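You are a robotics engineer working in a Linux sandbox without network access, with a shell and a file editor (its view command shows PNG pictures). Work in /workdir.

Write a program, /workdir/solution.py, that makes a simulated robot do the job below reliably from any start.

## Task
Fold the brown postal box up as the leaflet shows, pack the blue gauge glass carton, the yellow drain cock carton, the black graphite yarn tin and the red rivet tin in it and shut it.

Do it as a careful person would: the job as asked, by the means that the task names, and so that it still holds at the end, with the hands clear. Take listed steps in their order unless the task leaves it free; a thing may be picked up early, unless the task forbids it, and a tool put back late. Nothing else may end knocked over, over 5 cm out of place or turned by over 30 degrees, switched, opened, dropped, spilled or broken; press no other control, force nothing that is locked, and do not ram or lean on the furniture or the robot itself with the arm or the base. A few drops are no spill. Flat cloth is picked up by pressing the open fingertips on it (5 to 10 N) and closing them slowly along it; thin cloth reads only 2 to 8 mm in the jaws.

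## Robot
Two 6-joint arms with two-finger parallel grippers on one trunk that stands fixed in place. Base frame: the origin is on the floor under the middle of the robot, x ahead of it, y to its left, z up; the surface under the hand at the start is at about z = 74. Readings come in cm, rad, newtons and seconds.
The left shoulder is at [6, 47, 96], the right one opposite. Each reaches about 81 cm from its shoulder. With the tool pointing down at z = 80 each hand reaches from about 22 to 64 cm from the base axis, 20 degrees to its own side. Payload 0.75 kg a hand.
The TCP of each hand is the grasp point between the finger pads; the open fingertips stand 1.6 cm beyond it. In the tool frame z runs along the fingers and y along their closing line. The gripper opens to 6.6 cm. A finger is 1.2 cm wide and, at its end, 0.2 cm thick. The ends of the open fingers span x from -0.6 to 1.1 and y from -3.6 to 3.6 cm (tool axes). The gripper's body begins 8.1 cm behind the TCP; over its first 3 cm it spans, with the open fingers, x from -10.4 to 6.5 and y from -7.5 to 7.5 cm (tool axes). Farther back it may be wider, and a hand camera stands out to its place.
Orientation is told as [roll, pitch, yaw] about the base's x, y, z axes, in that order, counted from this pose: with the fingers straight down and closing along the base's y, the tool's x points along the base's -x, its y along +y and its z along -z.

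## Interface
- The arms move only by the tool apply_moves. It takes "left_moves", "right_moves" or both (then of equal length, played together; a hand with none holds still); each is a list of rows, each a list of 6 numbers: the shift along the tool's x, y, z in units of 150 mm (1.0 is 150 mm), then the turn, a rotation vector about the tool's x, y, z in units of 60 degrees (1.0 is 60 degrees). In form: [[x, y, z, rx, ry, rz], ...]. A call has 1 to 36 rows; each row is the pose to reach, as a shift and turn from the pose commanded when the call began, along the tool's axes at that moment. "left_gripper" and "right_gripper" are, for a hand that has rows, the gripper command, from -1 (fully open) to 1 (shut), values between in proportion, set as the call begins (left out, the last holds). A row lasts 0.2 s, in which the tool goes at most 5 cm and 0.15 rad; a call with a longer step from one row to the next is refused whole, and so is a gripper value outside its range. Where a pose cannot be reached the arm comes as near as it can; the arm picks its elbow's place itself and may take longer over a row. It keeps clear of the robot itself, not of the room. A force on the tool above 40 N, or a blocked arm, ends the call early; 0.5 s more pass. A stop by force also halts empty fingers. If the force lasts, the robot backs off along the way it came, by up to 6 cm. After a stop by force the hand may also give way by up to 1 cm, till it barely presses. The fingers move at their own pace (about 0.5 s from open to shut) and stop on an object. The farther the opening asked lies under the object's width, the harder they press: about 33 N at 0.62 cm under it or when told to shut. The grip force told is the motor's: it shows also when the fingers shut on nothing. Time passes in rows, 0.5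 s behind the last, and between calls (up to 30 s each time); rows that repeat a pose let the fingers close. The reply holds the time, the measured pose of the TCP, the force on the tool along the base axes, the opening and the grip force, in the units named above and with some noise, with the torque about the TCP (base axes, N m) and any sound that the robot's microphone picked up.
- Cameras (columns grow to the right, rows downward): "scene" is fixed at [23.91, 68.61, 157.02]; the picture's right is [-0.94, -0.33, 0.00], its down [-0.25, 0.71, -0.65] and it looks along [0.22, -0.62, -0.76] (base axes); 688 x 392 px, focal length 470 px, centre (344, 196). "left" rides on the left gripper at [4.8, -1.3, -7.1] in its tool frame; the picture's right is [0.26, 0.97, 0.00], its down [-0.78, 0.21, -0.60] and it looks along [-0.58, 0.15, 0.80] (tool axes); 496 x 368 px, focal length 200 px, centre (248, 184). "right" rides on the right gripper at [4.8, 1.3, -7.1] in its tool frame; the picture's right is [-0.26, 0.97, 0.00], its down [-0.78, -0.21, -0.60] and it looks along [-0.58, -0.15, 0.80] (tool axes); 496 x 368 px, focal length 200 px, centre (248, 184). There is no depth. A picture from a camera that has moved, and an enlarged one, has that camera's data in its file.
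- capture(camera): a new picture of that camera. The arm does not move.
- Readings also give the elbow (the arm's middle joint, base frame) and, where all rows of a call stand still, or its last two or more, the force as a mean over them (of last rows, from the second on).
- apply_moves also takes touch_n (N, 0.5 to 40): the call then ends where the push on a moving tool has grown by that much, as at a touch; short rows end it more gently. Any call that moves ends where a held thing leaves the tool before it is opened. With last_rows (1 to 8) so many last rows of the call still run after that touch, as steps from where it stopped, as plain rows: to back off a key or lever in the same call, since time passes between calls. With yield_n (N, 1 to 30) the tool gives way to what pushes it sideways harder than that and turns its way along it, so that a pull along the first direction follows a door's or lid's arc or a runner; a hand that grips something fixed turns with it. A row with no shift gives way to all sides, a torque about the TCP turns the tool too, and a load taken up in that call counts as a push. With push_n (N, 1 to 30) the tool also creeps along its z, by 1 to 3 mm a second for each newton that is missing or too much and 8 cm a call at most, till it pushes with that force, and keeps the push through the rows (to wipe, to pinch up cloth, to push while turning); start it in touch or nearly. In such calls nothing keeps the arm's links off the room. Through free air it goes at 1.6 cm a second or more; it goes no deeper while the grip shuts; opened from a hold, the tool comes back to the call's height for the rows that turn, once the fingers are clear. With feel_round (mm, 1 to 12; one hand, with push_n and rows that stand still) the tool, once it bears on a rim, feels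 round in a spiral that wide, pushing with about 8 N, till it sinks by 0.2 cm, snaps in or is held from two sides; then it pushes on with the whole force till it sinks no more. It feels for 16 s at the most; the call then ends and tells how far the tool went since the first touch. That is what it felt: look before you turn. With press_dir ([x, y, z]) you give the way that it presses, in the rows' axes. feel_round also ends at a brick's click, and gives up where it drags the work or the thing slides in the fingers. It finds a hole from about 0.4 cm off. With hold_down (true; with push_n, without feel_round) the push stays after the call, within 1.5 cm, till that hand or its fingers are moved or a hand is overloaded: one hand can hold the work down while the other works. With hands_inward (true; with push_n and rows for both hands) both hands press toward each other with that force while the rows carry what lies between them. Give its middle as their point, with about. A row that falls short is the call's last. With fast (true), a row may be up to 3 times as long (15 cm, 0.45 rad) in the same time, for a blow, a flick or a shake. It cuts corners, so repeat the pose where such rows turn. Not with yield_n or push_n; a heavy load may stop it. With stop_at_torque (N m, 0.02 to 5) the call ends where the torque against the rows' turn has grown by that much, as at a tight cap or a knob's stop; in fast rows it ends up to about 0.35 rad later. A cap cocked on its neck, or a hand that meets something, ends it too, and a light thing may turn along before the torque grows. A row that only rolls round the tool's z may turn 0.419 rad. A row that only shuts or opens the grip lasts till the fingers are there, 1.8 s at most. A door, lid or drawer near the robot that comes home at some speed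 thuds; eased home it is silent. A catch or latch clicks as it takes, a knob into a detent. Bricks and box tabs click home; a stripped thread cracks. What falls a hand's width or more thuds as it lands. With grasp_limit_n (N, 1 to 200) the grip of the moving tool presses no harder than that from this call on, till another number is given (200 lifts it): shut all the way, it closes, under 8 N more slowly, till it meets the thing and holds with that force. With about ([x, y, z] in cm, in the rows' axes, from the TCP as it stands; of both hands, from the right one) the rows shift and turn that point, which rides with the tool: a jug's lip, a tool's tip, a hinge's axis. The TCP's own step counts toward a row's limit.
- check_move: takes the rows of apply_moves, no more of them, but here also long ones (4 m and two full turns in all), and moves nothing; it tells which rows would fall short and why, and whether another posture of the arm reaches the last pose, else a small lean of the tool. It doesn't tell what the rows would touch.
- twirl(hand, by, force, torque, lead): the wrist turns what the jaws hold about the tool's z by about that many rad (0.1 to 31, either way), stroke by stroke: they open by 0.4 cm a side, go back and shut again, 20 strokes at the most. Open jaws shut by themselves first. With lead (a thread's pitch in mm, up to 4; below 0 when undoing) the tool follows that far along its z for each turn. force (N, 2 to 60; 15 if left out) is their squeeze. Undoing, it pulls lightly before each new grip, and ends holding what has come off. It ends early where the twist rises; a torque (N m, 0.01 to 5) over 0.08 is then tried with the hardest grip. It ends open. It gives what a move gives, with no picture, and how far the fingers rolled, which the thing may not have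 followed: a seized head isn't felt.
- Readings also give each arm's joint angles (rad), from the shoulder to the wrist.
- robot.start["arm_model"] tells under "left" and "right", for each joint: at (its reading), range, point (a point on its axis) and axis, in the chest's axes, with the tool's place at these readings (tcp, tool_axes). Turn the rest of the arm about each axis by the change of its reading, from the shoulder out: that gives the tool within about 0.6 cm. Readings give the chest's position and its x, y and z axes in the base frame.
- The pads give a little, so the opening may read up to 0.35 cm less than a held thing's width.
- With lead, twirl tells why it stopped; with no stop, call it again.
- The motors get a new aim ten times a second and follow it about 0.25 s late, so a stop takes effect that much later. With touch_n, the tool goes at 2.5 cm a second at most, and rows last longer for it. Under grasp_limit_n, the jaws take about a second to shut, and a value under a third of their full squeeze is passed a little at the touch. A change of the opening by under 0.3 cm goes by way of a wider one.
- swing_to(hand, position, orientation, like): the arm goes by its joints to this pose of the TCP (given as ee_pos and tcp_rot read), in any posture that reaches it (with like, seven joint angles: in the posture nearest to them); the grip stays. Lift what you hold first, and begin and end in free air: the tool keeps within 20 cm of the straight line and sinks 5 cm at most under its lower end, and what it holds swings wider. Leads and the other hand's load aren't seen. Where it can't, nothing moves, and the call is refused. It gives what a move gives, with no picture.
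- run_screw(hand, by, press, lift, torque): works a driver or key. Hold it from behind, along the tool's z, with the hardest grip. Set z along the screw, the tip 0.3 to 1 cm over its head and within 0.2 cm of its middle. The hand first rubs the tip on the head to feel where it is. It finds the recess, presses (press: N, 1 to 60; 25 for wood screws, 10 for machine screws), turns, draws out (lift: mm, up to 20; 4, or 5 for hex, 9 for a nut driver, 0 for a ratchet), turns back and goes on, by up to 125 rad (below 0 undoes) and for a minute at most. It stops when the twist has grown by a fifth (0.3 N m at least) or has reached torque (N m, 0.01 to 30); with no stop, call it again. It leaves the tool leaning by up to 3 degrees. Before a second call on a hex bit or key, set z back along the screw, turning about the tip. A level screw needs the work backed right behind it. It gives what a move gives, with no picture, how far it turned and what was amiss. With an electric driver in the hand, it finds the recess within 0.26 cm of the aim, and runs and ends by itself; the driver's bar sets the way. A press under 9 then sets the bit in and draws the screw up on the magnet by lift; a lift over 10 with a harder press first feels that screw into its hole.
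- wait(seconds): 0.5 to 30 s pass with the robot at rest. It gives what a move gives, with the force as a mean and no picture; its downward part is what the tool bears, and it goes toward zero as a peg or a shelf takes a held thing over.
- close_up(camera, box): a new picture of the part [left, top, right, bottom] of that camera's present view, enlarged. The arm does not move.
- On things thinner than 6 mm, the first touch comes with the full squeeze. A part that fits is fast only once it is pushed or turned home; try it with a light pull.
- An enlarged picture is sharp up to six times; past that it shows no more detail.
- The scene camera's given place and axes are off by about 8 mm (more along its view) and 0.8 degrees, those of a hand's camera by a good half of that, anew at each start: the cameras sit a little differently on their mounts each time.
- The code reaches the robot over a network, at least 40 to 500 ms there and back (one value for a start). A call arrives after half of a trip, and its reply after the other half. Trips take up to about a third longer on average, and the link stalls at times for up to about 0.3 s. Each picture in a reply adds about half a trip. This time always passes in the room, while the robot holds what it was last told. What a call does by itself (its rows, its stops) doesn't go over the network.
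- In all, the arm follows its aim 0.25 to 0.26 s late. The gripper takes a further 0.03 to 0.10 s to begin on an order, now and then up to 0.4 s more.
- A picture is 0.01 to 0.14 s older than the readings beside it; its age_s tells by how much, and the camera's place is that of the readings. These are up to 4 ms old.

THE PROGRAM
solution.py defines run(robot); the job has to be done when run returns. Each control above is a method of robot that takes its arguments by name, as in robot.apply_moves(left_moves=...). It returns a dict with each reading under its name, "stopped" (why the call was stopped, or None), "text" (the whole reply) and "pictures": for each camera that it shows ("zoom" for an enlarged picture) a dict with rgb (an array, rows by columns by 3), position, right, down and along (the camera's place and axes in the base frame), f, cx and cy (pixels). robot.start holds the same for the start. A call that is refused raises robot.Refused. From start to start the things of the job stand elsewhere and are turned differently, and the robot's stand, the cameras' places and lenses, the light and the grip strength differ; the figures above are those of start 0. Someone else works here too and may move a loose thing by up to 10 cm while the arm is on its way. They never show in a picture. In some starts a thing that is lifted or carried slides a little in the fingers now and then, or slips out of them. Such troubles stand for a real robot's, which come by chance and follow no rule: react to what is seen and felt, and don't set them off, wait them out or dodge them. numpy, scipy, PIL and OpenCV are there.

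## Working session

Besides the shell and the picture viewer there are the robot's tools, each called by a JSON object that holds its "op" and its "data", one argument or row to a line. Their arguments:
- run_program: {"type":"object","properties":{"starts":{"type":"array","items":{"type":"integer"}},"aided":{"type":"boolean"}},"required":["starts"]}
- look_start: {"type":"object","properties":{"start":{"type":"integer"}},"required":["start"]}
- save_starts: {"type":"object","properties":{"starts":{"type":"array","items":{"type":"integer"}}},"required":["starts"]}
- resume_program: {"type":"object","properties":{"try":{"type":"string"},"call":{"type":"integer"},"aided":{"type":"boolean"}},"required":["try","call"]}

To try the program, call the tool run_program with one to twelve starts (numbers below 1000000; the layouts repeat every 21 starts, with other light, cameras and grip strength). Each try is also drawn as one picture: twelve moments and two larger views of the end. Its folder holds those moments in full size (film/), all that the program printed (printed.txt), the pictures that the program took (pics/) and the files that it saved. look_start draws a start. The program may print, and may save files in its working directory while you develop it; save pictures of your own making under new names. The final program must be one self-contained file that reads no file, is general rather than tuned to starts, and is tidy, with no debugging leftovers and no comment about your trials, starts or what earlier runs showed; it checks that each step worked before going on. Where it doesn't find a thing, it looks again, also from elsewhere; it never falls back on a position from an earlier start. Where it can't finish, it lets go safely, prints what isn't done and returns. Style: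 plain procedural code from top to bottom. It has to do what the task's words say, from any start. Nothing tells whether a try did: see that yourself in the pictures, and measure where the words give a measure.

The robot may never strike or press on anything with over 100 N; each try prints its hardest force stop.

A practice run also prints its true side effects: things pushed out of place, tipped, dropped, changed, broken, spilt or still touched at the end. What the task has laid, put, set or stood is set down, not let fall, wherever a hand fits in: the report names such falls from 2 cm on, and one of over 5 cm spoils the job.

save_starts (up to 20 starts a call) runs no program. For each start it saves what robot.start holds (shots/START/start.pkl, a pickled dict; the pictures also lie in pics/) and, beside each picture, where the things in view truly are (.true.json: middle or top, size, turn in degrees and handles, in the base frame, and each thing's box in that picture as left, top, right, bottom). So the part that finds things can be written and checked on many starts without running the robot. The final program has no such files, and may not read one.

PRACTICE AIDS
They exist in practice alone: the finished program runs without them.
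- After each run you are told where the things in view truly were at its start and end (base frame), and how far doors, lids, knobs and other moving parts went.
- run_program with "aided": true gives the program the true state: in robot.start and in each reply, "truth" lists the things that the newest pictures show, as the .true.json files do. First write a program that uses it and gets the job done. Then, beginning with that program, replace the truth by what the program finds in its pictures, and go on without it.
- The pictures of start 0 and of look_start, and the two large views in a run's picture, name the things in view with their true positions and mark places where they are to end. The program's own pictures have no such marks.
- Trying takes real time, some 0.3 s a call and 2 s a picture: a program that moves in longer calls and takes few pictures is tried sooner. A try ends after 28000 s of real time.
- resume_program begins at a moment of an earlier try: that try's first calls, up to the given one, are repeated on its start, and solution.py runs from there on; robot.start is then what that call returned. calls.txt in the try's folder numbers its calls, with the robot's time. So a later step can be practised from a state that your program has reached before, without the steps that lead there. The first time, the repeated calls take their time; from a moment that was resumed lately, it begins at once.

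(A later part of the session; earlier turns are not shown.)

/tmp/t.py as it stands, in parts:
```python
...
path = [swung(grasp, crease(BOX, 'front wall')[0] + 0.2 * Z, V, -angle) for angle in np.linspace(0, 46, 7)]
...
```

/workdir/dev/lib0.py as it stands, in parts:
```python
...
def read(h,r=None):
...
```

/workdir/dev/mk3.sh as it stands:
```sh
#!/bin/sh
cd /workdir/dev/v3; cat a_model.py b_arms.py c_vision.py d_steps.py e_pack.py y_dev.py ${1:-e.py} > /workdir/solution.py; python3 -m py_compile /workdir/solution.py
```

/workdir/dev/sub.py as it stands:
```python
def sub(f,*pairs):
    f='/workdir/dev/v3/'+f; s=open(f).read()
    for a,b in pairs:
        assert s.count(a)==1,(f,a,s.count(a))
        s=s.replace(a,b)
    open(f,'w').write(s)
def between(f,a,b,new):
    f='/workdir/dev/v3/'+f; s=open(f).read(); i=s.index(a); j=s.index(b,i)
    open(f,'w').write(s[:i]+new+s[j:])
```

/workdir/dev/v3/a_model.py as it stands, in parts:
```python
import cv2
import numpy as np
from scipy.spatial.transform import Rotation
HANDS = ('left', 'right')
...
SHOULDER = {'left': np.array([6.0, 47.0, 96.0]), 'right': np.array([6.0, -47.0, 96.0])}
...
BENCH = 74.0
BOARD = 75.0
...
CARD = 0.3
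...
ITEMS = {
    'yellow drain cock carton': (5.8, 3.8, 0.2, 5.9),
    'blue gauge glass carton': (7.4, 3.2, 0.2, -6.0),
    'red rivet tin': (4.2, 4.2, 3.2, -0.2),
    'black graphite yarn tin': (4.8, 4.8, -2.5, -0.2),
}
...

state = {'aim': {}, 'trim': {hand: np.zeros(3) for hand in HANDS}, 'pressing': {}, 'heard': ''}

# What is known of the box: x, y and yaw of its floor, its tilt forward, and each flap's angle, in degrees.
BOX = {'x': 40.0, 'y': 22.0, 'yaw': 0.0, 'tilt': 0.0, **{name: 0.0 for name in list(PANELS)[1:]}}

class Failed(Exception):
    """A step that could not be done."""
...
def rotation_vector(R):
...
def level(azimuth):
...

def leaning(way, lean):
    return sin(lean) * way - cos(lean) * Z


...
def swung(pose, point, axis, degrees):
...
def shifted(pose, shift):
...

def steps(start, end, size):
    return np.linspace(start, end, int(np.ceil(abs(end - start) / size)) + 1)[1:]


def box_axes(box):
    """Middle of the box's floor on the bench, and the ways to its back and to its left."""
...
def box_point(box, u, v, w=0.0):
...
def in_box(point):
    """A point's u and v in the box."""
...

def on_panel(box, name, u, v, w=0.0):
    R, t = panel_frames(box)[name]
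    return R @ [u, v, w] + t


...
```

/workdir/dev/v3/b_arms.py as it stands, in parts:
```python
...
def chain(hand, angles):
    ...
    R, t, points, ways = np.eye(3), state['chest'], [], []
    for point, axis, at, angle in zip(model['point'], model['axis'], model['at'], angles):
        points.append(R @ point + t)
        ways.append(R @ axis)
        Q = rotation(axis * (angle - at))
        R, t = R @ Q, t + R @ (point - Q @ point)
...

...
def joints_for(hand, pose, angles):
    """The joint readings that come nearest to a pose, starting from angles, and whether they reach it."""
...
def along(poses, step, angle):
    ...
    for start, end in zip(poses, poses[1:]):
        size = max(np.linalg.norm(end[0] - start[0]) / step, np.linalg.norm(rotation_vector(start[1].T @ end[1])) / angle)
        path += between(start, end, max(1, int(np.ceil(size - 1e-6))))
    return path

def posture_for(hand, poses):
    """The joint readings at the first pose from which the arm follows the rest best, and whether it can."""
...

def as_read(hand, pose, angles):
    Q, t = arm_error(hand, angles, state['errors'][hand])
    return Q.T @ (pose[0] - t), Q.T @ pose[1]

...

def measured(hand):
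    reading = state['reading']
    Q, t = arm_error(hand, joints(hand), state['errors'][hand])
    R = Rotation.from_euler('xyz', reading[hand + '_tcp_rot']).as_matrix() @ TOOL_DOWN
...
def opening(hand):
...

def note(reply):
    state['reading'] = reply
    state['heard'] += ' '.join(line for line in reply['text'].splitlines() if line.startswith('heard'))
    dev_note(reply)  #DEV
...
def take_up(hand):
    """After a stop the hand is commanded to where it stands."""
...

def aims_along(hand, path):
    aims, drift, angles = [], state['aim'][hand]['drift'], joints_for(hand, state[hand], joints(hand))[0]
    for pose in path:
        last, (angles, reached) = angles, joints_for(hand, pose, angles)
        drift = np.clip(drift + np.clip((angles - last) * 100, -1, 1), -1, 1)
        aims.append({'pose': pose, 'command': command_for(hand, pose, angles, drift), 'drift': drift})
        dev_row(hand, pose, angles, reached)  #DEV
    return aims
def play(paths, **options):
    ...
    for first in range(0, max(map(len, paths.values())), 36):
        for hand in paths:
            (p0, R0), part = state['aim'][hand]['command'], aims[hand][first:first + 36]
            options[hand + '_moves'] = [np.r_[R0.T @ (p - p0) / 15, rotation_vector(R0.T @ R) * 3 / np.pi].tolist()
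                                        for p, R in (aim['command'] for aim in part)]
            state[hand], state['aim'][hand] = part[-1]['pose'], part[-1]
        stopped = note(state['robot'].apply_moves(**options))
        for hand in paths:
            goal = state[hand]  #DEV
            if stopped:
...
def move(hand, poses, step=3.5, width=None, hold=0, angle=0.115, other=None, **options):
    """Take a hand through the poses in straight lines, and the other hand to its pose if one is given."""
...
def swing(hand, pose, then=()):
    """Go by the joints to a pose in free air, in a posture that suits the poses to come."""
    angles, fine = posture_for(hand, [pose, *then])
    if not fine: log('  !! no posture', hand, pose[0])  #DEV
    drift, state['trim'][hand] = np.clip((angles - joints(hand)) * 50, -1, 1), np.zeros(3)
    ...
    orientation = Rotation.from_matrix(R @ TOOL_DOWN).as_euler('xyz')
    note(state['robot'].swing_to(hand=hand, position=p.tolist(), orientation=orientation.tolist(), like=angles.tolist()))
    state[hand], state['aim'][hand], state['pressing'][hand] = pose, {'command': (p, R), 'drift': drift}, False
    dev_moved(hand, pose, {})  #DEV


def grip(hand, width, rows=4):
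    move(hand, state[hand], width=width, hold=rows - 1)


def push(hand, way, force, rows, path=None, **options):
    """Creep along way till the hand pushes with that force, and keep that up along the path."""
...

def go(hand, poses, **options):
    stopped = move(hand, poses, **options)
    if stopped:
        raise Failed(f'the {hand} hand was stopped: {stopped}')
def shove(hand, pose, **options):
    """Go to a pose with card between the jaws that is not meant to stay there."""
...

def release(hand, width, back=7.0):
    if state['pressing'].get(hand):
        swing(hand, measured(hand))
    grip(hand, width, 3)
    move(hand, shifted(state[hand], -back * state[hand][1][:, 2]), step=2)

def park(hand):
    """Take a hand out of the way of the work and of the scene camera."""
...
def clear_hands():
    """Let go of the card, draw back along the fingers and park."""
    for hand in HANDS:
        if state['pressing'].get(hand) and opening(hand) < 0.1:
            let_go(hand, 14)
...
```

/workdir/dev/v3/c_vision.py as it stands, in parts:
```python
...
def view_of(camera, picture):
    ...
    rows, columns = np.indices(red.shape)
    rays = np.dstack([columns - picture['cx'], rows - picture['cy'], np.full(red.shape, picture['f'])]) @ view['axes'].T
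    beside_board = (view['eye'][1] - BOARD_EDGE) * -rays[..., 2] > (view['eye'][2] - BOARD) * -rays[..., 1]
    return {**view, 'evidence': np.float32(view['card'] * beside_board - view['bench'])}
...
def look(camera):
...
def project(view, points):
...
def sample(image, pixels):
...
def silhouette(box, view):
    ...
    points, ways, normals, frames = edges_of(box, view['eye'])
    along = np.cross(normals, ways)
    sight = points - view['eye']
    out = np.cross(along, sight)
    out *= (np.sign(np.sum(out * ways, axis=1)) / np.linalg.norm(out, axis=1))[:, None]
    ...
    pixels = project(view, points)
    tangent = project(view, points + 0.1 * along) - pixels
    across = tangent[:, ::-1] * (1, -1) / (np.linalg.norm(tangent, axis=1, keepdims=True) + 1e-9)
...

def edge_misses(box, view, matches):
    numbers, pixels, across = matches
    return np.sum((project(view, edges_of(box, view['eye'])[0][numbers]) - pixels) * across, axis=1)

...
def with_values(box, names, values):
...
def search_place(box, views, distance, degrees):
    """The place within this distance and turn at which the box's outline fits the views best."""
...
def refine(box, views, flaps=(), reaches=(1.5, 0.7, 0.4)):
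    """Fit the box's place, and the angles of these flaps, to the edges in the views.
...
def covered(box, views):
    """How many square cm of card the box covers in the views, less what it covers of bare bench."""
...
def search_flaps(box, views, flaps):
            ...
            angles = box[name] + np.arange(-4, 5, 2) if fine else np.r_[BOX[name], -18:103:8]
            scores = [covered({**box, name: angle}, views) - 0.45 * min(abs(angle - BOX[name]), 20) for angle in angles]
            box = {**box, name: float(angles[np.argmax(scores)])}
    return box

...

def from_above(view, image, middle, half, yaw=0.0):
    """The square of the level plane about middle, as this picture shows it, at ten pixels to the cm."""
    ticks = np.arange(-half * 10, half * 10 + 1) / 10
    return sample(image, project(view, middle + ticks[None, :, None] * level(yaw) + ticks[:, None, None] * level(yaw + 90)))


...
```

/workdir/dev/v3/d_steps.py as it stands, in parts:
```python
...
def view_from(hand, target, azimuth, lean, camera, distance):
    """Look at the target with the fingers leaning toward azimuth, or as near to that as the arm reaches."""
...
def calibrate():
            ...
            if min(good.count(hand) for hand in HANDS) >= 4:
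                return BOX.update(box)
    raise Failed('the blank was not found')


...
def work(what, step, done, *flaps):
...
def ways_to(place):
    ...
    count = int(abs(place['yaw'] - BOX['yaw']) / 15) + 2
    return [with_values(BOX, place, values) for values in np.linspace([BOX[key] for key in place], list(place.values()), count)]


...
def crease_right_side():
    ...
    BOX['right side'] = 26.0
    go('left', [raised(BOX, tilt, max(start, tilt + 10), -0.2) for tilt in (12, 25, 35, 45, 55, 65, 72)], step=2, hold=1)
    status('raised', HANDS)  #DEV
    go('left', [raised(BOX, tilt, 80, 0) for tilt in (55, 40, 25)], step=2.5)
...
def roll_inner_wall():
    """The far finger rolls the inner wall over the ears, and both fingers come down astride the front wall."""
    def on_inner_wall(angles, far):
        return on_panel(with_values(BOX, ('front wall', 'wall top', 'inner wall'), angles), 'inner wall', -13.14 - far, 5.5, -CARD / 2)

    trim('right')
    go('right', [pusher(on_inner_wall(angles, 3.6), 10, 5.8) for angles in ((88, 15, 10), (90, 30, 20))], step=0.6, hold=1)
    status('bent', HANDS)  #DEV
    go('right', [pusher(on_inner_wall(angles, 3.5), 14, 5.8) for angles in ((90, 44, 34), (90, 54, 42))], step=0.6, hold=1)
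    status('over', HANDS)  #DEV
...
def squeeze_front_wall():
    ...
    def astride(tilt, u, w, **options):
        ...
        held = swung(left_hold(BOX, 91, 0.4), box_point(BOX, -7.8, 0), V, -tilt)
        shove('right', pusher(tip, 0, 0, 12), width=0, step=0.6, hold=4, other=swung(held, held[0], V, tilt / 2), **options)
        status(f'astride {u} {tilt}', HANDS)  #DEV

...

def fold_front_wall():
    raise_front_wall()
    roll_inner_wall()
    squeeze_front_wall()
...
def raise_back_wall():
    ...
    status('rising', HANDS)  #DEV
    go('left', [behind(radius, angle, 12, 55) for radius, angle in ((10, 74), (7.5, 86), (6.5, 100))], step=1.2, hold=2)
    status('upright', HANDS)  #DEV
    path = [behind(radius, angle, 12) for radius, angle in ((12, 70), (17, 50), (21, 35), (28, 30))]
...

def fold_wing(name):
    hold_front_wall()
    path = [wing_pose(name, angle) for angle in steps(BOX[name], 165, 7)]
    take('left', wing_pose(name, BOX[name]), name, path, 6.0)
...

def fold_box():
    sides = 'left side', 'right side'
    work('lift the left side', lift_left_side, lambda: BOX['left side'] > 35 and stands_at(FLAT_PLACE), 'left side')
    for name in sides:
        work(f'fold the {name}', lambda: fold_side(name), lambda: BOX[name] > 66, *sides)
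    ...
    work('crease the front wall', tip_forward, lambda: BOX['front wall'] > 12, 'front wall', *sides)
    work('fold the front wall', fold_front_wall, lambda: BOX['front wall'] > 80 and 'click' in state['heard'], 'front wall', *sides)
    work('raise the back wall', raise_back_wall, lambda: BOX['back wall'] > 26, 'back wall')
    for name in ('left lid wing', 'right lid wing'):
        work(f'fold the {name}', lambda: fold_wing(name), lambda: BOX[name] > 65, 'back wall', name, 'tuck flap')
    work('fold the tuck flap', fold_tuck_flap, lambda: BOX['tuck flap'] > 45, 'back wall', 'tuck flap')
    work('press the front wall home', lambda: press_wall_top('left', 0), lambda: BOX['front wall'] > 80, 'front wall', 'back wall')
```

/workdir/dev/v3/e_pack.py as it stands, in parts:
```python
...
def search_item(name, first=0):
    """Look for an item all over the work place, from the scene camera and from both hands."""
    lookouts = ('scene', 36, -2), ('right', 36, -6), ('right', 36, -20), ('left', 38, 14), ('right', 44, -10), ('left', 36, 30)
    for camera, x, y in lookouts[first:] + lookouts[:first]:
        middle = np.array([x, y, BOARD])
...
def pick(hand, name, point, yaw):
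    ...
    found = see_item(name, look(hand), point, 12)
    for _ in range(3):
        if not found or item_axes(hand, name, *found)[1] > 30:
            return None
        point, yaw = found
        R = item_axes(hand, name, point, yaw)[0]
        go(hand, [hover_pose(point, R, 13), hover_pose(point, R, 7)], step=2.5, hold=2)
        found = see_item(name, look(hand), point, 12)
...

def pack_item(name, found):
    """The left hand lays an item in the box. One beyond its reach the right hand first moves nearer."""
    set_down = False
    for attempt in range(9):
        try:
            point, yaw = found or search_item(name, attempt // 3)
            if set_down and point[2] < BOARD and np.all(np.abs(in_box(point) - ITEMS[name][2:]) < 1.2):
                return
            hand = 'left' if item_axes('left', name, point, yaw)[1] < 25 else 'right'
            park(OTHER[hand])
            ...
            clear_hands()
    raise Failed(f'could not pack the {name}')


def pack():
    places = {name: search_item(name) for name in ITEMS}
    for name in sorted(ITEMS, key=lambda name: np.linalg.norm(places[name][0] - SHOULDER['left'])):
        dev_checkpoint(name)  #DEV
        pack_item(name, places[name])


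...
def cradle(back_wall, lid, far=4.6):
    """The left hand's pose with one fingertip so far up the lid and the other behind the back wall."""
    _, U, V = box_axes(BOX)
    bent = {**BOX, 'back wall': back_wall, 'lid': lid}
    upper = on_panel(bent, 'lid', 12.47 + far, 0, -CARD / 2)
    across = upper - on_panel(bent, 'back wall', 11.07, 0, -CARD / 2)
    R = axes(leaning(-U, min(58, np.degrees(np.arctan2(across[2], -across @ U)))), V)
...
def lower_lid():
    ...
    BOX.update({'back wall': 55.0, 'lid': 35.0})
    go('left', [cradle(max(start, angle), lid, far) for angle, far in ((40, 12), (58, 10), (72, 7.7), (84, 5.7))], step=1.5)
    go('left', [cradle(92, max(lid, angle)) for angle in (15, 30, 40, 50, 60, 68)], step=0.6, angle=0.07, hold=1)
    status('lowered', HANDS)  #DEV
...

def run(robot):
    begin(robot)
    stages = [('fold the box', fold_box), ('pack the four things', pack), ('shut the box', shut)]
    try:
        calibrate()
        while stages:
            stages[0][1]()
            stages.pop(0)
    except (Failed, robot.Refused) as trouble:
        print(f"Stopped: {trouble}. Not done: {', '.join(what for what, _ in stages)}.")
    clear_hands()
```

```bash
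cd /workdir; cp -r dev/v3 dev/v3_098; cat > /tmp/ed.py <<'EOF'
exec(open('/workdir/dev/sub.py').read())
sub('a_model.py',
 ("import cv2\n", '''"""Fold the postal box, pack the two cartons and the two tins in it, and shut it.

The blank is modelled as panels on creases, and found by fitting that model's outline to the pictures.
Views of the flat blank also tell how far the arms' readings and the cameras are off. Each fold is
followed by a look, and is done again if the pictures do not show it done. Lengths are in cm and
angles in degrees, but for those of joints and rotation vectors.
"""
import cv2
'''),
 ("""state = {'aim': {},""", """# Each hand's goal pose (under its name) and command, the last readings, and the sounds heard.
state = {'aim': {},"""),
 ("""each flap's angle, in degrees.
""", """each flap's angle.
# Until it has been seen, x and y are the middle of the part of the bench that is searched.
"""),
 ("def leaning(way, lean):\n", 'def leaning(way, lean):\n    """The direction that leans so far from straight down toward way."""\n'),
 ("def steps(start, end, size):\n", 'def steps(start, end, size):\n    """Values at even steps of at most this size, after the start and up to the end."""\n'),
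 ("def on_panel(box, name, u, v, w=0.0):\n", 'def on_panel(box, name, u, v, w=0.0):\n    """Where a point of the flat blank lies when the box is folded like this."""\n'),
)
sub('b_arms.py',
 ("        size = max(np.linalg.norm(end[0] - start[0]) / step, np.linalg.norm(rotation_vector(start[1].T @ end[1])) / angle)\n",
  "        size = max(np.linalg.norm(end[0] - start[0]) / step,\n                   np.linalg.norm(rotation_vector(start[1].T @ end[1])) / angle)\n"),
 ("def as_read(hand, pose, angles):\n", 'def as_read(hand, pose, angles):\n    """What the readings show when the hand is truly in this pose."""\n'),
 ("def measured(hand):\n", 'def measured(hand):\n    """The hand\'s true pose, from its readings."""\n'),
 ("def note(reply):\n", 'def note(reply):\n    """Keep a reply\'s readings and sounds. Returns why its call was cut short, or None."""\n'),
 ("""        last, (angles, reached) = angles, joints_for(hand, pose, angles)
""", """        last, angles = angles, joints_for(hand, pose, angles)[0]
"""),
 ("dev_row(hand, pose, angles, reached)", "dev_row(hand, pose, angles, joints_for(hand, pose, angles)[1])"),
 ("def aims_along(hand, path):\n", 'def aims_along(hand, path):\n    """The command for each pose of a path."""\n'),
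 ("""        for hand in paths:
            goal = state[hand]  #DEV
            if stopped:
                take_up(hand)
            dev_moved(hand, goal, options)  #DEV
        if stopped:
            return stopped
""", """        goals = {hand: state[hand] for hand in paths}  #DEV
        if stopped:
            for hand in paths:
                take_up(hand)
                dev_moved(hand, goals[hand], options)  #DEV
            return stopped
        for hand in paths: dev_moved(hand, goals[hand], options)  #DEV
"""),
 ("""    angles, fine = posture_for(hand, [pose, *then])
    if not fine: log""", """    angles = posture_for(hand, [pose, *then])[0]
    if not posture_for(hand, [pose, *then])[1]: log"""),
 ("""    note(state['robot'].swing_to(hand=hand, position=p.tolist(), orientation=orientation.tolist(), like=angles.tolist()))
""", """    note(state['robot'].swing_to(hand=hand, position=p.tolist(), orientation=orientation.tolist(),
                                 like=angles.tolist()))
"""),
 ("""def grip(hand, width, rows=4):
    move(hand, state[hand], width=width, hold=rows - 1)


""", ""),
 ("""    grip(hand, width, 3)
""", """    move(hand, state[hand], width=width, hold=2)
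"""),
 ("def release(hand, width, back=7.0):\n", 'def release(hand, width, back=7.0):\n    """Open the jaws and draw back along the fingers."""\n'),
 ("def go(hand, poses, **options):\n", 'def go(hand, poses, **options):\n    """A move that has to run through."""\n'),
 ('''    """Let go of the card, draw back along the fingers and park."""
    for hand in HANDS:
''', '''    """Set down a held item, let go of the card, draw back along the fingers and park."""
    for hand in HANDS:
        if opening(hand) > 2.5 and state['reading'][hand + '_grip_force'] > 8:
            move(hand, shifted(state[hand], (BENCH + 2 - state[hand][0][2]) * Z), step=0.5, touch_n=10)
            move(hand, state[hand], width=6.6, hold=4, grasp_limit_n=200)
'''),
)
sub('c_vision.py',
 ("""    rays = np.dstack([columns - picture['cx'], rows - picture['cy'], np.full(red.shape, picture['f'])]) @ view['axes'].T
""", """    rays = np.dstack([columns - picture['cx'], rows - picture['cy'], np.full(red.shape, view['f'])]) @ view['axes'].T
"""),
 ("def edge_misses(box, view, matches):\n", 'def edge_misses(box, view, matches):\n    """By how many pixels the box\'s outline misses the matched edge points."""\n'),
 ("""    return sample(image, project(view, middle + ticks[None, :, None] * level(yaw) + ticks[:, None, None] * level(yaw + 90)))
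""", """    return sample(image, project(view, middle + ticks[None, :, None] * X + ticks[:, None, None] * Y))
"""),
 ("def from_above(view, image, middle, half, yaw=0.0):", "def from_above(view, image, middle, half):"),
 ("""            scores = [covered({**box, name: angle}, views) - 0.45 * min(abs(angle - BOX[name]), 20) for angle in angles]
""", """            scores = [covered({**box, name: angle}, views) - 0.45 * min(abs(angle - BOX[name]), 20)
                      for angle in angles]
"""),
)
sub('d_steps.py',
 ("""    for _ in range(3):
        park('left')
        park('right')
        state['scene'] = first = look('scene')
        box = refine(search_place(BOX, [first], 18, 60), [first])[0]
""", """    for lookout in ('scene', 'scene', 'left', 'scene'):
        park('left')
        park('right')
        state['scene'] = first = look('scene')
        overview = [first] if lookout == 'scene' else view_from(lookout, box_point(BOX, 0, 0), 0, 0, 180, 45) or [first]
        box = refine(search_place(BOX, overview, 18, 60), overview)[0]
"""),
 ("""                return BOX.update(box)
    raise Failed('the blank""", """                BOX.update(box)
                return
    raise Failed('the blank"""),
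 ("""            return BOX.update(box)
        park""", """            BOX.update(box)
            return
        park"""),
 ("""    _, U, V = box_axes(BOX)
    camera = V if BOX['yaw'] > 45 else -V
    views = view_from('left', box_point(BOX, 3, 0) + 4 * camera, 0, 0, np.degrees(np.arctan2(camera[1], camera[0])), 42)
""", """    camera = BOX['yaw'] + (90 if BOX['yaw'] > 45 else -90)
    views = view_from('left', box_point(BOX, 3, 0) + 4 * level(camera), 0, 0, camera, 42)
"""),
 ("""    return [with_values(BOX, place, values) for values in np.linspace([BOX[key] for key in place], list(place.values()), count)]
""", """    stations = np.linspace([BOX[key] for key in place], list(place.values()), count)
    return [with_values(BOX, place, values) for values in stations]
"""),
 ("""    go('left', [raised(BOX, tilt, max(start, tilt + 10), -0.2) for tilt in (12, 25, 35, 45, 55, 65, 72)], step=2, hold=1)
""", """    path = [raised(BOX, tilt, max(start, tilt + 10), -0.2) for tilt in (12, 25, 35, 45, 55, 65, 72)]
    go('left', path, step=2, hold=1)
"""),
 ("""        return on_panel(with_values(BOX, ('front wall', 'wall top', 'inner wall'), angles), 'inner wall', -13.14 - far, 5.5, -CARD / 2)
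""", """        bent = with_values(BOX, ('front wall', 'wall top', 'inner wall'), angles)
        return pusher(on_panel(bent, 'inner wall', -13.14 - far, 5.5, -CARD / 2), lean, 5.8)
"""),
 ("def on_inner_wall(angles, far):", "def on_inner_wall(angles, far, lean):"),
 ("pusher(on_inner_wall(angles, 3.6), 10, 5.8)", "on_inner_wall(angles, 3.6, 10)"),
 ("pusher(on_inner_wall(angles, 3.5), 14, 5.8)", "on_inner_wall(angles, 3.5, 14)"),
 ("""        shove('right', pusher(tip, 0, 0, 12), width=0, step=0.6, hold=4, other=swung(held, held[0], V, tilt / 2), **options)
""", """        held = swung(held, held[0], V, tilt / 2)
        shove('right', pusher(tip, 0, 0, 12), width=0, step=0.6, hold=4, other=held, **options)
"""),
 ("def fold_front_wall():\n", 'def fold_front_wall():\n    """Raise the front wall, roll the inner wall over the ears, and press it down till it clicks."""\n'),
 ("def fold_wing(name):\n", 'def fold_wing(name):\n    """Roll a wing of the lid right over, twice, so that it stays about upright."""\n'),
 ("""    go('left', [behind(radius, angle, 12, 55) for radius, angle in ((10, 74), (7.5, 86), (6.5, 100))], step=1.2, hold=2)
""", """    path = [behind(radius, angle, 12, 55) for radius, angle in ((10, 74), (7.5, 86), (6.5, 100))]
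    go('left', path, step=1.2, hold=2)
"""),
 ("def fold_box():\n", 'def fold_box():\n    """The leaflet\'s folds in its order, each with the sign that it is done and the flaps to look at."""\n'),
 ("""    work('lift the left side', lift_left_side, lambda: BOX['left side'] > 35 and stands_at(FLAT_PLACE), 'left side')
""", """    work('lift the left side', lift_left_side, lambda: BOX['left side'] > 35 and stands_at(FLAT_PLACE), 'left side')
"""),
 ("""    work('fold the front wall', fold_front_wall, lambda: BOX['front wall'] > 80 and 'click' in state['heard'], 'front wall', *sides)
""", """    work('fold the front wall', fold_front_wall, lambda: BOX['front wall'] > 80 and 'click' in state['heard'],
         'front wall', *sides)
"""),
 ("""lambda: BOX['front wall'] > 80, 'front wall', 'back wall')""", """lambda: BOX['front wall'] > 80,
         'front wall', 'back wall')"""),
)
sub('e_pack.py',
 ("""    lookouts = ('scene', 36, -2), ('right', 36, -6), ('right', 36, -20), ('left', 38, 14), ('right', 44, -10), ('left', 36, 30)
""", """    lookouts = [('scene', 36, -2), ('right', 36, -6), ('right', 36, -20), ('left', 38, 14), ('right', 44, -10),
                ('left', 36, 30)]
"""),
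 ('''def pack_item(name, found):
    """The left hand lays an item in the box. One beyond its reach the right hand first moves nearer."""
    set_down = False
    for attempt in range(9):
        try:
            point, yaw = found or search_item(name, attempt // 3)
            if set_down and point[2] < BOARD and np.all(np.abs(in_box(point) - ITEMS[name][2:]) < 1.2):
                return
''', '''def pack_item(name, found, lookout):
    """The left hand lays an item in the box; one beyond its reach the right hand first moves nearer.
    Returns whether the item was then seen in its place."""
    set_down = False
    for _ in range(6):
        try:
            point, yaw = found or search_item(name, lookout)
            if set_down and point[2] < BOARD and np.all(np.abs(in_box(point) - ITEMS[name][2:]) < 1.2):
                return True
'''),
 ("""    raise Failed(f'could not pack the {name}')
""", """    return False
"""),
 ("""    places = {name: search_item(name) for name in ITEMS}
    for name in sorted(ITEMS, key=lambda name: np.linalg.norm(places[name][0] - SHOULDER['left'])):
        dev_checkpoint(name)  #DEV
        pack_item(name, places[name])
""", '''    """Pack the items, the nearest first. One that gives trouble waits till the others are out of its way."""
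    places = {name: search_item(name) for name in ITEMS}
    waiting = sorted(ITEMS, key=lambda name: np.linalg.norm(places[name][0] - SHOULDER['left']))
    for lookout in range(3):
        waiting = [name for name in waiting if not pack_item(name, places.pop(name, None), lookout)]
    if waiting:
        raise Failed(f"could not pack the {' and the '.join(waiting)}")
'''),
 ("    set_down = False\n", "    set_down = False\n    dev_checkpoint(name)  #DEV\n"),
 ("""    go('left', [cradle(max(start, angle), lid, far) for angle, far in ((40, 12), (58, 10), (72, 7.7), (84, 5.7))], step=1.5)
""", """    path = [cradle(max(start, angle), lid, far) for angle, far in ((40, 12), (58, 10), (72, 7.7), (84, 5.7))]
    go('left', path, step=1.5)
"""),
 ("""        while stages:
            stages[0][1]()
            stages.pop(0)
    except (Failed, robot.Refused) as trouble:
        print(f"Stopped: {trouble}. Not done: {', '.join(what for what, _ in stages)}.")
    clear_hands()
""", """        for what, stage in list(to_do.items()):
            stage()
            del to_do[what]
        print('The box is folded, packed and shut.')
    except (Failed, robot.Refused) as trouble:
        print(f"Stopped: {trouble}. Not done: {', '.join(to_do)}.")
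    try:
        clear_hands()
    except robot.Refused as trouble:
        print(f'The hands could not be parked: {trouble}')
"""),
 ("""    stages = [('fold the box', fold_box), ('pack the four things', pack), ('shut the box', shut)]
""", """    to_do = {'fold the box': fold_box, 'pack the four things': pack, 'shut the box': shut}
"""),
 ("def run(robot):", "# ---------------------------------------------------------------- the job\n\ndef run(robot):"),
)
EOF
python3 /tmp/ed.py
cat > dev/final.sh <<'EOF'
#!/bin/sh
cd /workdir/dev/v3
python3 - <<'PY'
import re
t=''.join(open(f).read() for f in 'a_model.py b_arms.py c_vision.py d_steps.py e_pack.py'.split())
t='\n'.join(l for l in t.split('\n') if not l.rstrip().endswith('#DEV'))
t=re.sub(r'\n{4,}','\n\n\n',t).rstrip()+'\n'
open('/workdir/solution.py','w').write(t)
PY
python3 -m py_compile /workdir/solution.py
EOF
sh dev/final.sh; wc solution.py; awk 'length>120{print FNR": "length}' solution.py; python3 -m pyflakes solution.py 2>&1 | head
cat > dev/unused.py <<'EOF'
import ast,builtins
t=ast.parse(open('/workdir/solution.py').read())
loads=[n.id for n in ast.walk(t) if isinstance(n,ast.Name) and isinstance(n.ctx,ast.Load)]
top=set()
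for n in t.body:
    if isinstance(n,(ast.FunctionDef,ast.ClassDef)): top.add(n.name)
    elif isinstance(n,ast.Assign): top|={m.id for x in n.targets for m in ast.walk(x) if isinstance(m,ast.Name)}
    elif isinstance(n,(ast.Import,ast.ImportFrom)): top|={a.asname or a.name for a in n.names}
print('unused top',[x for x in top if x not in loads])
for f in t.body:
    if isinstance(f,ast.FunctionDef):
        st={n.id for n in ast.walk(f) if isinstance(n,ast.Name) and isinstance(n.ctx,ast.Store)}|{a.arg for n in ast.walk(f) if isinstance(n,ast.arguments) for a in n.args+[x for x in (n.vararg,n.kwarg) if x]}|{n.name for n in ast.walk(f) if isinstance(n,(ast.FunctionDef,ast.ExceptHandler)) and n is not f and n.name}
        ld={n.id for n in ast.walk(f) if isinstance(n,ast.Name) and isinstance(n.ctx,ast.Load)}
        u=st-ld-{'_'}; k=ld-st-top-set(dir(builtins)); sh=st&top
        if u or k or sh: print(f.name,'unused',u,'unknown',k,'shadows',sh)
EOF
python3 dev/unused.py; grep -n "grip(" solution.py; grep -n "from_above(" solution.py
```

```text
 1577  9647 72219 solution.py
python3.13: No module named pyflakes
unused top ['run']
chain unused set() unknown set() shadows {'at'}
silhouette unused set() unknown set() shadows {'along'}
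743:def from_above(view, image, middle, half):
775:    colour, white = (from_above(view, image, near + 1.8 * Z, distance + 5) for image in item_maps(view, name))
1352:    bench = from_above(view, view['bench'], point, ITEMS[name][0] / 2 + 1).mean()
1384:        bare = sum(from_above(view, view['card' if spot[2] == BOARD else 'bench'], spot, 4).mean() for view in views)
```

```bash
cd /workdir; cat > /tmp/ed.py <<'EOF'
exec(open('/workdir/dev/sub.py').read())
sub('b_arms.py',("for point, axis, at, angle in zip(","for point, axis, zero, angle in zip("),("(angle - at))","(angle - zero))"))
sub('c_vision.py',("    along = np.cross(normals, ways)","    lengthwise = np.cross(normals, ways)"),("np.cross(along, sight)","np.cross(lengthwise, sight)"),("points + 0.1 * along)","points + 0.1 * lengthwise)"))
EOF
python3 /tmp/ed.py
cat > dev/v3/e.py <<'EOF'
def fresh(robot):
    calibrate()
    locate('left side')
    name='blue gauge glass carton'
    found=search_item(name)
    hand='left' if item_axes('left', name, *found)[1] < 25 else 'right'
    park(OTHER[hand])
    p=pick(hand,name,*found)
    if p is None: p=pick(hand,name,*search_item(name))
    go(hand,shifted(state[hand],5.5*Z),hold=2)
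    log('force',state['reading'][hand+'_grip_force'])
    clear_hands()
    search_item(name)
EOF
sh dev/mk3.sh; sed -i "s/for lookout in ('scene', 'scene', 'left', 'scene')/for lookout in ('left', 'left')/" solution.py; grep -c "('left', 'left')" solution.py
```

```text
1
```

{"op": "run_program", "data": {
  "starts": [4,10],
  "aided": true
}}

```text
start 4: the program ran to its end; ended at 95 s after 73 calls; force stops 0; side effects: none; picture: runs/099_start4/film.png
truly, at the start (base frame, cm): brown postal box middle [35.3, 18.3, 74.1], turned -125.0 degrees; blue gauge glass carton middle [42.8, -12.4, 76.0], turned -88.0 degrees; brown postal box inside top [35.5, 18.2, 74.3], turned -125.0 degrees; yellow drain cock carton middle [31.1, -12.4, 76.0], turned -88.0 degrees; black graphite yarn tin middle [43.1, -21.6, 75.9], turned -88.0 degrees; red rivet tin middle [31.4, -21.6, 75.9], turned -88.0 degrees; brown postal box right side middle [28.2, 8.0, 74.1], turned to 0.0 degrees (shut 90.0, open 0.0); brown postal box back wall middle [43.6, 12.6, 74.1], turned to -0.0 degrees (shut 90.0, open 0.0); brown postal box front wall middle [27.0, 24.0, 74.1], turned to -0.0 degrees (shut 90.0, open 0.0); brown postal box right back ear middle [36.4, 2.3, 74.1], turned to 0.0 degrees (shut 90.0, open 0.0); brown postal box right front ear middle [19.8, 13.8, 74.1], turned to -0.0 degrees (shut 90.0, open 0.0); brown postal box wall top middle [24.8, 25.6, 74.1], turned to -0.0 degrees (shut 90.0, open 0.0); order board middle [36.7, -16.4, 74.5], turned -88.0 degrees; brown postal box inner wall middle [22.6, 27.1, 74.1], turned to -0.0 degrees (shut 90.0, open 0.0); brown postal box left side middle [42.5, 28.6, 74.1], turned to 0.0 degrees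 (shut 90.0, open 0.0); brown postal box lid middle [51.5, 7.1, 74.1], turned to 0.0 degrees (shut 90.0, open 0.0)
truly, at the end (base frame, cm): brown postal box middle [35.3, 18.3, 74.1], turned -125.0 degrees; blue gauge glass carton middle [42.8, -12.4, 76.0], turned -88.0 degrees; brown postal box inside top [35.5, 18.2, 74.3], turned -125.0 degrees; yellow drain cock carton middle [31.1, -12.4, 76.0], turned -88.0 degrees; black graphite yarn tin middle [43.1, -21.6, 75.9], turned -88.0 degrees; red rivet tin middle [31.4, -21.6, 75.9], turned -88.0 degrees; order board middle [36.7, -16.4, 74.5], turned -88.0 degrees; brown postal box inner wall middle [22.6, 27.1, 74.1], turned to -0.0 degrees (shut 90.0, open 0.0); brown postal box wall top middle [24.8, 25.6, 74.1], turned to -0.0 degrees (shut 90.0, open 0.0); brown postal box front wall middle [27.0, 24.0, 74.1], turned to -0.0 degrees (shut 90.0, open 0.0); brown postal box left front ear middle [34.0, 34.4, 74.1], turned to -0.0 degrees (shut 90.0, open 0.0); brown postal box right front ear middle [19.8, 13.8, 74.1], turned to -0.0 degrees (shut 90.0, open 0.0); brown postal box right lid wing middle [45.2, -2.5, 74.1], turned to 0.0 degrees (shut 90.0, open 0.0); brown postal box left side middle [42.5, 28.6, 74.1], turned to 0.0 degrees (shut 90.0, open 0.0); brown postal box right back ear middle [36.4, 2.3, 74.1], turned to 0.0 degrees (shut 90.0, open 0.0); brown postal box right side middle [28.2, 8.0, 74.1], turned to 0.0 degrees (shut 90.0, open 0.0)
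truly, parts that move: brown postal box right side turns from 90 (shut) to 0 (open) degrees: 0 at the start, 0 to 0 on the way, 0 at the end; brown postal box back wall turns from 90 (shut) to 0 (open) degrees: -0 at the start, -0 to -0 on the way, -0 at the end; brown postal box front wall turns from 90 (shut) to 0 (open) degrees: -0 at the start, -0 to -0 on the way, -0 at the end; brown postal box right back ear turns from 90 (shut) to 0 (open) degrees: 0 at the start, 0 to 0 on the way, 0 at the end; brown postal box right front ear turns from 90 (shut) to 0 (open) degrees: -0 at the start, -0 to -0 on the way, -0 at the end; brown postal box wall top turns from 90 (shut) to 0 (open) degrees: -0 at the start, -0 to -0 on the way, -0 at the end; brown postal box inner wall turns from 90 (shut) to 0 (open) degrees: -0 at the start, -0 to -0 on the way, -0 at the end; brown postal box left side turns from 90 (shut) to 0 (open) degrees: 0 at the start, 0 to 0 on the way, 0 at the end

start 10: the program ran to its end; ended at 108 s after 73 calls; force stops 0; side effects: none; picture: runs/099_start10/film.png
truly, at the start (base frame, cm): brown postal box middle [42.6, 28.2, 74.1], turned -63.0 degrees; blue gauge glass carton middle [43.2, -1.3, 76.0], turned -82.0 degrees; brown postal box inside top [42.8, 28.2, 74.3], turned -63.0 degrees; yellow drain cock carton middle [31.6, -2.5, 76.0], turned -82.0 degrees; black graphite yarn tin middle [44.5, -10.4, 75.9], turned -82.0 degrees; red rivet tin middle [32.9, -11.6, 75.9], turned -82.0 degrees; order board middle [37.6, -5.9, 74.5], turned -82.0 degrees; brown postal box front wall middle [33.6, 23.6, 74.1], turned to -0.0 degrees (shut 90.0, open 0.0); brown postal box wall top middle [31.2,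 22.3, 74.1], turned to -0.0 degrees (shut 90.0, open 0.0); brown postal box inner wall middle [28.8, 21.1, 74.1], turned to -0.0 degrees (shut 90.0, open 0.0); brown postal box right front ear middle [39.2, 12.3, 74.1], turned to -0.0 degrees (shut 90.0, open 0.0); brown postal box right side middle [48.3, 17.0, 74.1], turned to 0.0 degrees (shut 90.0, open 0.0); brown postal box left front ear middle [27.8, 34.7, 74.1], turned to -0.0 degrees (shut 90.0, open 0.0); brown postal box left side middle [36.9, 39.4, 74.1], turned to 0.0 degrees (shut 90.0, open 0.0); brown postal box back wall middle [51.6, 32.7, 74.1], turned to -0.0 degrees (shut 90.0, open 0.0); brown postal box right back ear middle [57.2, 21.5, 74.1], turned to 0.0 degrees (shut 90.0, open 0.0)
truly, at the end (base frame, cm): brown postal box middle [42.6, 28.2, 74.1], turned -63.0 degrees; blue gauge glass carton middle [43.4, -1.5, 76.0], turned -82.0 degrees; brown postal box inside top [42.8, 28.2, 74.3], turned -63.0 degrees; yellow drain cock carton middle [31.6, -2.5, 76.0], turned -82.0 degrees; black graphite yarn tin middle [44.5, -10.4, 75.9], turned -82.0 degrees; red rivet tin middle [32.9, -11.6, 75.9], turned -82.0 degrees; order board middle [37.6, -5.9, 74.5], turned -82.0 degrees; brown postal box left front ear middle [27.8, 34.7, 74.1], turned to -0.0 degrees (shut 90.0, open 0.0); brown postal box inner wall middle [28.8, 21.1, 74.1], turned to -0.0 degrees (shut 90.0, open 0.0); brown postal box wall top middle [31.2, 22.3, 74.1], turned to -0.0 degrees (shut 90.0, open 0.0); brown postal box front wall middle [33.6, 23.6, 74.1], turned to -0.0 degrees (shut 90.0, open 0.0); brown postal box left side middle [36.9, 39.4, 74.1], turned to 0.0 degrees (shut 90.0, open 0.0); red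 club t-shirt middle [54.9, -53.9, 74.2], its own corners (two of the hem, then the upper outer ends) [[31.4, -75.1, 74.2], [26.9, -38.9, 74.3], [64.2, -25.1, 74.3], [70.8, -79.6, 74.3]], the middle of its top edge [77.1, -51.1, 74.2], 100% lying open; brown postal box right front ear middle [39.2, 12.3, 74.1], turned to -0.0 degrees (shut 90.0, open 0.0); brown postal box left back ear middle [45.9, 43.9, 74.1], turned to 0.0 degrees (shut 90.0, open 0.0); brown postal box right side middle [48.3, 17.0, 74.1], turned to 0.0 degrees (shut 90.0, open 0.0)
truly, parts that move: brown postal box front wall turns from 90 (shut) to 0 (open) degrees: -0 at the start, -0 to -0 on the way, -0 at the end; brown postal box wall top turns from 90 (shut) to 0 (open) degrees: -0 at the start, -0 to -0 on the way, -0 at the end; brown postal box inner wall turns from 90 (shut) to 0 (open) degrees: -0 at the start, -0 to -0 on the way, -0 at the end; brown postal box right front ear turns from 90 (shut) to 0 (open) degrees: -0 at the start, -0 to -0 on the way, -0 at the end; brown postal box right side turns from 90 (shut) to 0 (open) degrees: 0 at the start, 0 to 0 on the way, 0 at the end; brown postal box left front ear turns from 90 (shut) to 0 (open) degrees: -0 at the start, -0 to -0 on the way, -0 at the end; brown postal box left side turns from 90 (shut) to 0 (open) degrees: 0 at the start, 0 to 0 on the way, 0 at the end; brown postal box back wall turns from 90 (shut) to 0 (open) degrees: -0 at the start, -0 to -0 on the way, -0 at the end
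```

```bash
cd /workdir; cut -c1-170 runs/099_start4/log.txt; cut -c1-170 runs/099_start10/log.txt; : > dev/v3/e.py; sh dev/final.sh; python3 dev/unused.py; grep -c DEV solution.py; cp solution.py dev/final_1.py
```

```text
calibrated 34.9 18.2 -34.8  [156, 114, 113, 108, 98, 105, 116, 108, 119, 148, 140, 129, 96, 134, 119, 156]
   seen#19 34.9 18.2 -34.8 262/1 err=-0.4,-0.1,0.1 ls=0/0
   item#20 blue scene 0.59 [ 42.2 -12.7  75. ] 95 err=[-0.6 -0.3  0. ] 3
   item#21 blue right 0.61 [ 42.4 -12.6  75. ] 95 err=[-0.4 -0.2  0. ] 3
   item#22 blue right 0.71 [ 42.4 -12.6  75. ] 95 err=[-0.4 -0.2  0. ] 3
[picked blue gauge glass carton] #65 t=81.8 box=[35.3, 18.3, 74.1] -35  | r off=[ 0.   0.2 -0.1] trim=[0.1 0.1 0.1] F=[-3. -3.  3.] w=3.18
force 15.0
   item#23 blue scene 0.61 [ 42.3 -12.7  75. ] 95 err=[-0.5 -0.3  0. ] 3
end 94.6 real=89
calibrated 42.4 28.5 27.4  [171, 113, 110, 101, 89, 108, 103, 109, 114, 120, 113, 113, 143, 135, 133, 171]
   seen#19 42.3 28.6 27.2 264/2 err=-0.3,0.4,0.3 ls=2/0
   item#20 blue scene 0.71 [43.1 -1.1 75. ] 100 err=[-0.1  0.2  0. ] 2
   item#21 blue left 0.56 [43.3 -0.3 75. ] 100 err=[0.1 1.  0. ] 2
   item#22 blue left 0.63 [43.5 -1.3 75. ] 100 err=[ 0.3 -0.   0. ] 2
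[picked blue gauge glass carton] #65 t=94.9 box=[42.6, 28.2, 74.1] 27  | l off=[-0.  -0.2  0.2] trim=[ 0.1 -0.1  0.1] F=[-8.  9.  5.] w=3.14
force 14.9
  !! short left [ 0.4  -0.49  1.54] 1deg goal [43.72 -1.63 82.43] #68
  !! short left [ 0.4  -0.49  1.55] 1deg goal [43.72 -1.63 82.43] #69
   item#23 blue scene 0.72 [43.2 -1.3 75. ] 100 err=[-0.2  0.2  0. ] 2
end 107.1 real=96
unused top ['run']
0
```

```bash
cd /workdir; tail -12 runs/099_start10/calls.txt | cut -c1-330; echo; tail -12 runs/099_start4/calls.txt | cut -c1-200
```

```text
62 87.5 s capture
63 89.9 s apply_moves
64 91.5 s apply_moves
65 94.9 s apply_moves
66 96.4 s apply_moves
67 98.4 s apply_moves
68 100.2 s apply_moves
69 101.5 s apply_moves
70 103.2 s apply_moves
71 104.8 s apply_moves
72 107.1 s swing_to
73 107.4 s close_up

62 75.5 s capture
63 77.4 s apply_moves
64 78.8 s apply_moves
65 81.8 s apply_moves
66 83.2 s apply_moves
67 87.3 s apply_moves
68 88.9 s apply_moves
69 90.1 s apply_moves
70 91.5 s apply_moves
71 92.7 s apply_moves
72 94.6 s swing_to
73 94.7 s close_up
```

```bash
cd /workdir; cat > /tmp/ed.py <<'EOF'
exec(open('/workdir/dev/sub.py').read())
sub('b_arms.py',("""            move(hand, shifted(state[hand], (BENCH + 2 - state[hand][0][2]) * Z), step=0.5, touch_n=10)
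""","""            low = shifted(state[hand], (BENCH + 2 - state[hand][0][2]) * Z)
            for _ in range(3):  # the joints' friction may pass for a touch
                move(hand, low, step=0.5, touch_n=10)
                status('lowered', [hand])  #DEV
"""))
EOF
python3 /tmp/ed.py
cat > dev/v3/e.py <<'EOF'
def fresh(robot):
    calibrate()
    name='blue gauge glass carton'
    found=search_item(name)
    hand='left' if item_axes('left', name, *found)[1] < 25 else 'right'
    park(OTHER[hand])
    p=pick(hand,name,*found)
    if p is None: p=pick(hand,name,*search_item(name))
    go(hand,shifted(state[hand],5.5*Z),hold=2)
    clear_hands()
    search_item(name)
EOF
sed -i "s/status('lowered', \[hand\])/status(f'lowered {measured(hand)[0][2]:.1f}', [hand])/" dev/v3/b_arms.py; sh dev/mk3.sh
```

```text
(no output)
```

{"op": "run_program", "data": {
  "starts": [10],
  "aided": true
}}

```text
start 10: the program ran to its end; ended at 101 s after 67 calls; force stops 0; side effects: none; picture: runs/100_start10/film.png
truly, at the start (base frame, cm): brown postal box middle [42.6, 28.2, 74.1], turned -63.0 degrees; blue gauge glass carton middle [43.2, -1.3, 76.0], turned -82.0 degrees; brown postal box inside top [42.8, 28.2, 74.3], turned -63.0 degrees; yellow drain cock carton middle [31.6, -2.5, 76.0], turned -82.0 degrees; black graphite yarn tin middle [44.5, -10.4, 75.9], turned -82.0 degrees; red rivet tin middle [32.9, -11.6, 75.9], turned -82.0 degrees; order board middle [37.6, -5.9, 74.5], turned -82.0 degrees; brown postal box front wall middle [33.6, 23.6, 74.1], turned to -0.0 degrees (shut 90.0, open 0.0); brown postal box wall top middle [31.2, 22.3, 74.1], turned to -0.0 degrees (shut 90.0, open 0.0); brown postal box inner wall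 middle [28.8, 21.1, 74.1], turned to -0.0 degrees (shut 90.0, open 0.0); brown postal box right front ear middle [39.2, 12.3, 74.1], turned to -0.0 degrees (shut 90.0, open 0.0); brown postal box right side middle [48.3, 17.0, 74.1], turned to 0.0 degrees (shut 90.0, open 0.0); brown postal box left front ear middle [27.8, 34.7, 74.1], turned to -0.0 degrees (shut 90.0, open 0.0); brown postal box left side middle [36.9, 39.4, 74.1], turned to 0.0 degrees (shut 90.0, open 0.0); brown postal box back wall middle [51.6, 32.7, 74.1], turned to -0.0 degrees (shut 90.0, open 0.0); brown postal box right back ear middle [57.2, 21.5, 74.1], turned to 0.0 degrees (shut 90.0, open 0.0)
truly, at the end (base frame, cm): brown postal box middle [42.6, 28.2, 74.1], turned -63.0 degrees; blue gauge glass carton middle [43.4, -1.6, 76.0], turned -81.0 degrees; brown postal box inside top [42.8, 28.2, 74.3], turned -63.0 degrees; yellow drain cock carton middle [31.5, -2.5, 76.0], turned -82.0 degrees; black graphite yarn tin middle [44.5, -10.4, 75.9], turned -82.0 degrees; red rivet tin middle [32.8, -11.6, 75.9], turned -82.0 degrees; order board middle [37.6, -5.9, 74.5], turned -82.0 degrees; brown postal box left front ear middle [27.8, 34.7, 74.1], turned to -0.0 degrees (shut 90.0, open 0.0); brown postal box inner wall middle [28.8, 21.1, 74.1], turned to -0.0 degrees (shut 90.0, open 0.0); brown postal box wall top middle [31.2, 22.3, 74.1], turned to -0.0 degrees (shut 90.0, open 0.0); brown postal box front wall middle [33.6, 23.6, 74.1], turned to -0.0 degrees (shut 90.0, open 0.0); brown postal box left side middle [36.9, 39.4, 74.1], turned to 0.0 degrees (shut 90.0, open 0.0); red club t-shirt middle [54.9, -53.9, 74.2], its own corners (two of the hem, then the upper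 outer ends) [[31.4, -75.1, 74.2], [26.9, -38.9, 74.3], [64.2, -25.1, 74.3], [70.8, -79.6, 74.3]], the middle of its top edge [77.1, -51.1, 74.2], 100% lying open; brown postal box right front ear middle [39.2, 12.3, 74.1], turned to -0.0 degrees (shut 90.0, open 0.0); brown postal box left back ear middle [45.9, 43.9, 74.1], turned to 0.0 degrees (shut 90.0, open 0.0); brown postal box right side middle [48.3, 17.0, 74.1], turned to 0.0 degrees (shut 90.0, open 0.0)
truly, parts that move: brown postal box front wall turns from 90 (shut) to 0 (open) degrees: -0 at the start, -0 to -0 on the way, -0 at the end; brown postal box wall top turns from 90 (shut) to 0 (open) degrees: -0 at the start, -0 to -0 on the way, -0 at the end; brown postal box inner wall turns from 90 (shut) to 0 (open) degrees: -0 at the start, -0 to -0 on the way, -0 at the end; brown postal box right front ear turns from 90 (shut) to 0 (open) degrees: -0 at the start, -0 to -0 on the way, -0 at the end; brown postal box right side turns from 90 (shut) to 0 (open) degrees: 0 at the start, 0 to 0 on the way, 0 at the end; brown postal box left front ear turns from 90 (shut) to 0 (open) degrees: -0 at the start, -0 to -0 on the way, -0 at the end; brown postal box left side turns from 90 (shut) to 0 (open) degrees: 0 at the start, 0 to 0 on the way, 0 at the end; brown postal box back wall turns from 90 (shut) to 0 (open) degrees: -0 at the start, -0 to -0 on the way, -0 at the end
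```

```bash
cd /workdir; cut -c1-170 runs/100_start10/log.txt; : > dev/v3/e.py; sh dev/final.sh; python3 dev/unused.py; grep -c DEV solution.py; cp solution.py dev/final_1.py
```

```text
calibrated 42.3 28.6 27.4  [171, 114, 110, 112, 94, 108, 103, 108, 115, 138, 112, 114, 142, 138, 134, 170]
   item#17 blue scene 0.71 [43.1 -1.1 75. ] 100 err=[-0.1  0.2  0. ] 2
   item#18 blue left 0.56 [43.3 -0.3 75. ] 100 err=[0.1 1.  0. ] 2
   item#19 blue left 0.63 [43.4 -1.2 75. ] 100 err=[0.2 0.1 0. ] 2
[picked blue gauge glass carton] #57 t=84.4 box=[42.6, 28.2, 74.1] 27  | l off=[-0.  -0.3  0.2] trim=[ 0.1 -0.   0. ] F=[-2.  2.  5.] w=3.12
[lowered 82.5] #59 t=87.8 box=[42.6, 28.2, 74.1] 27  | l off=[0. 0. 0.] trim=[ 0.1 -0.   0. ] F=[-11.  14.  -1.] w=3.12
[lowered 77.3] #60 t=91.6 box=[42.6, 28.2, 74.1] 27  | l off=[ 0.2 -0.5  1.3] trim=[ 0.1 -0.   0. ] F=[0. 0. 6.] w=3.12
[lowered 77.3] #61 t=92.5 box=[42.6, 28.2, 74.1] 27  | l off=[0. 0. 0.] trim=[ 0.1 -0.   0. ] F=[-7.  8.  6.] w=3.12
   item#20 blue scene 0.73 [43.3 -1.4 75. ] 100 err=[-0.1  0.2  0. ] 1
end 101.0 real=87
unused top ['run']
0
```

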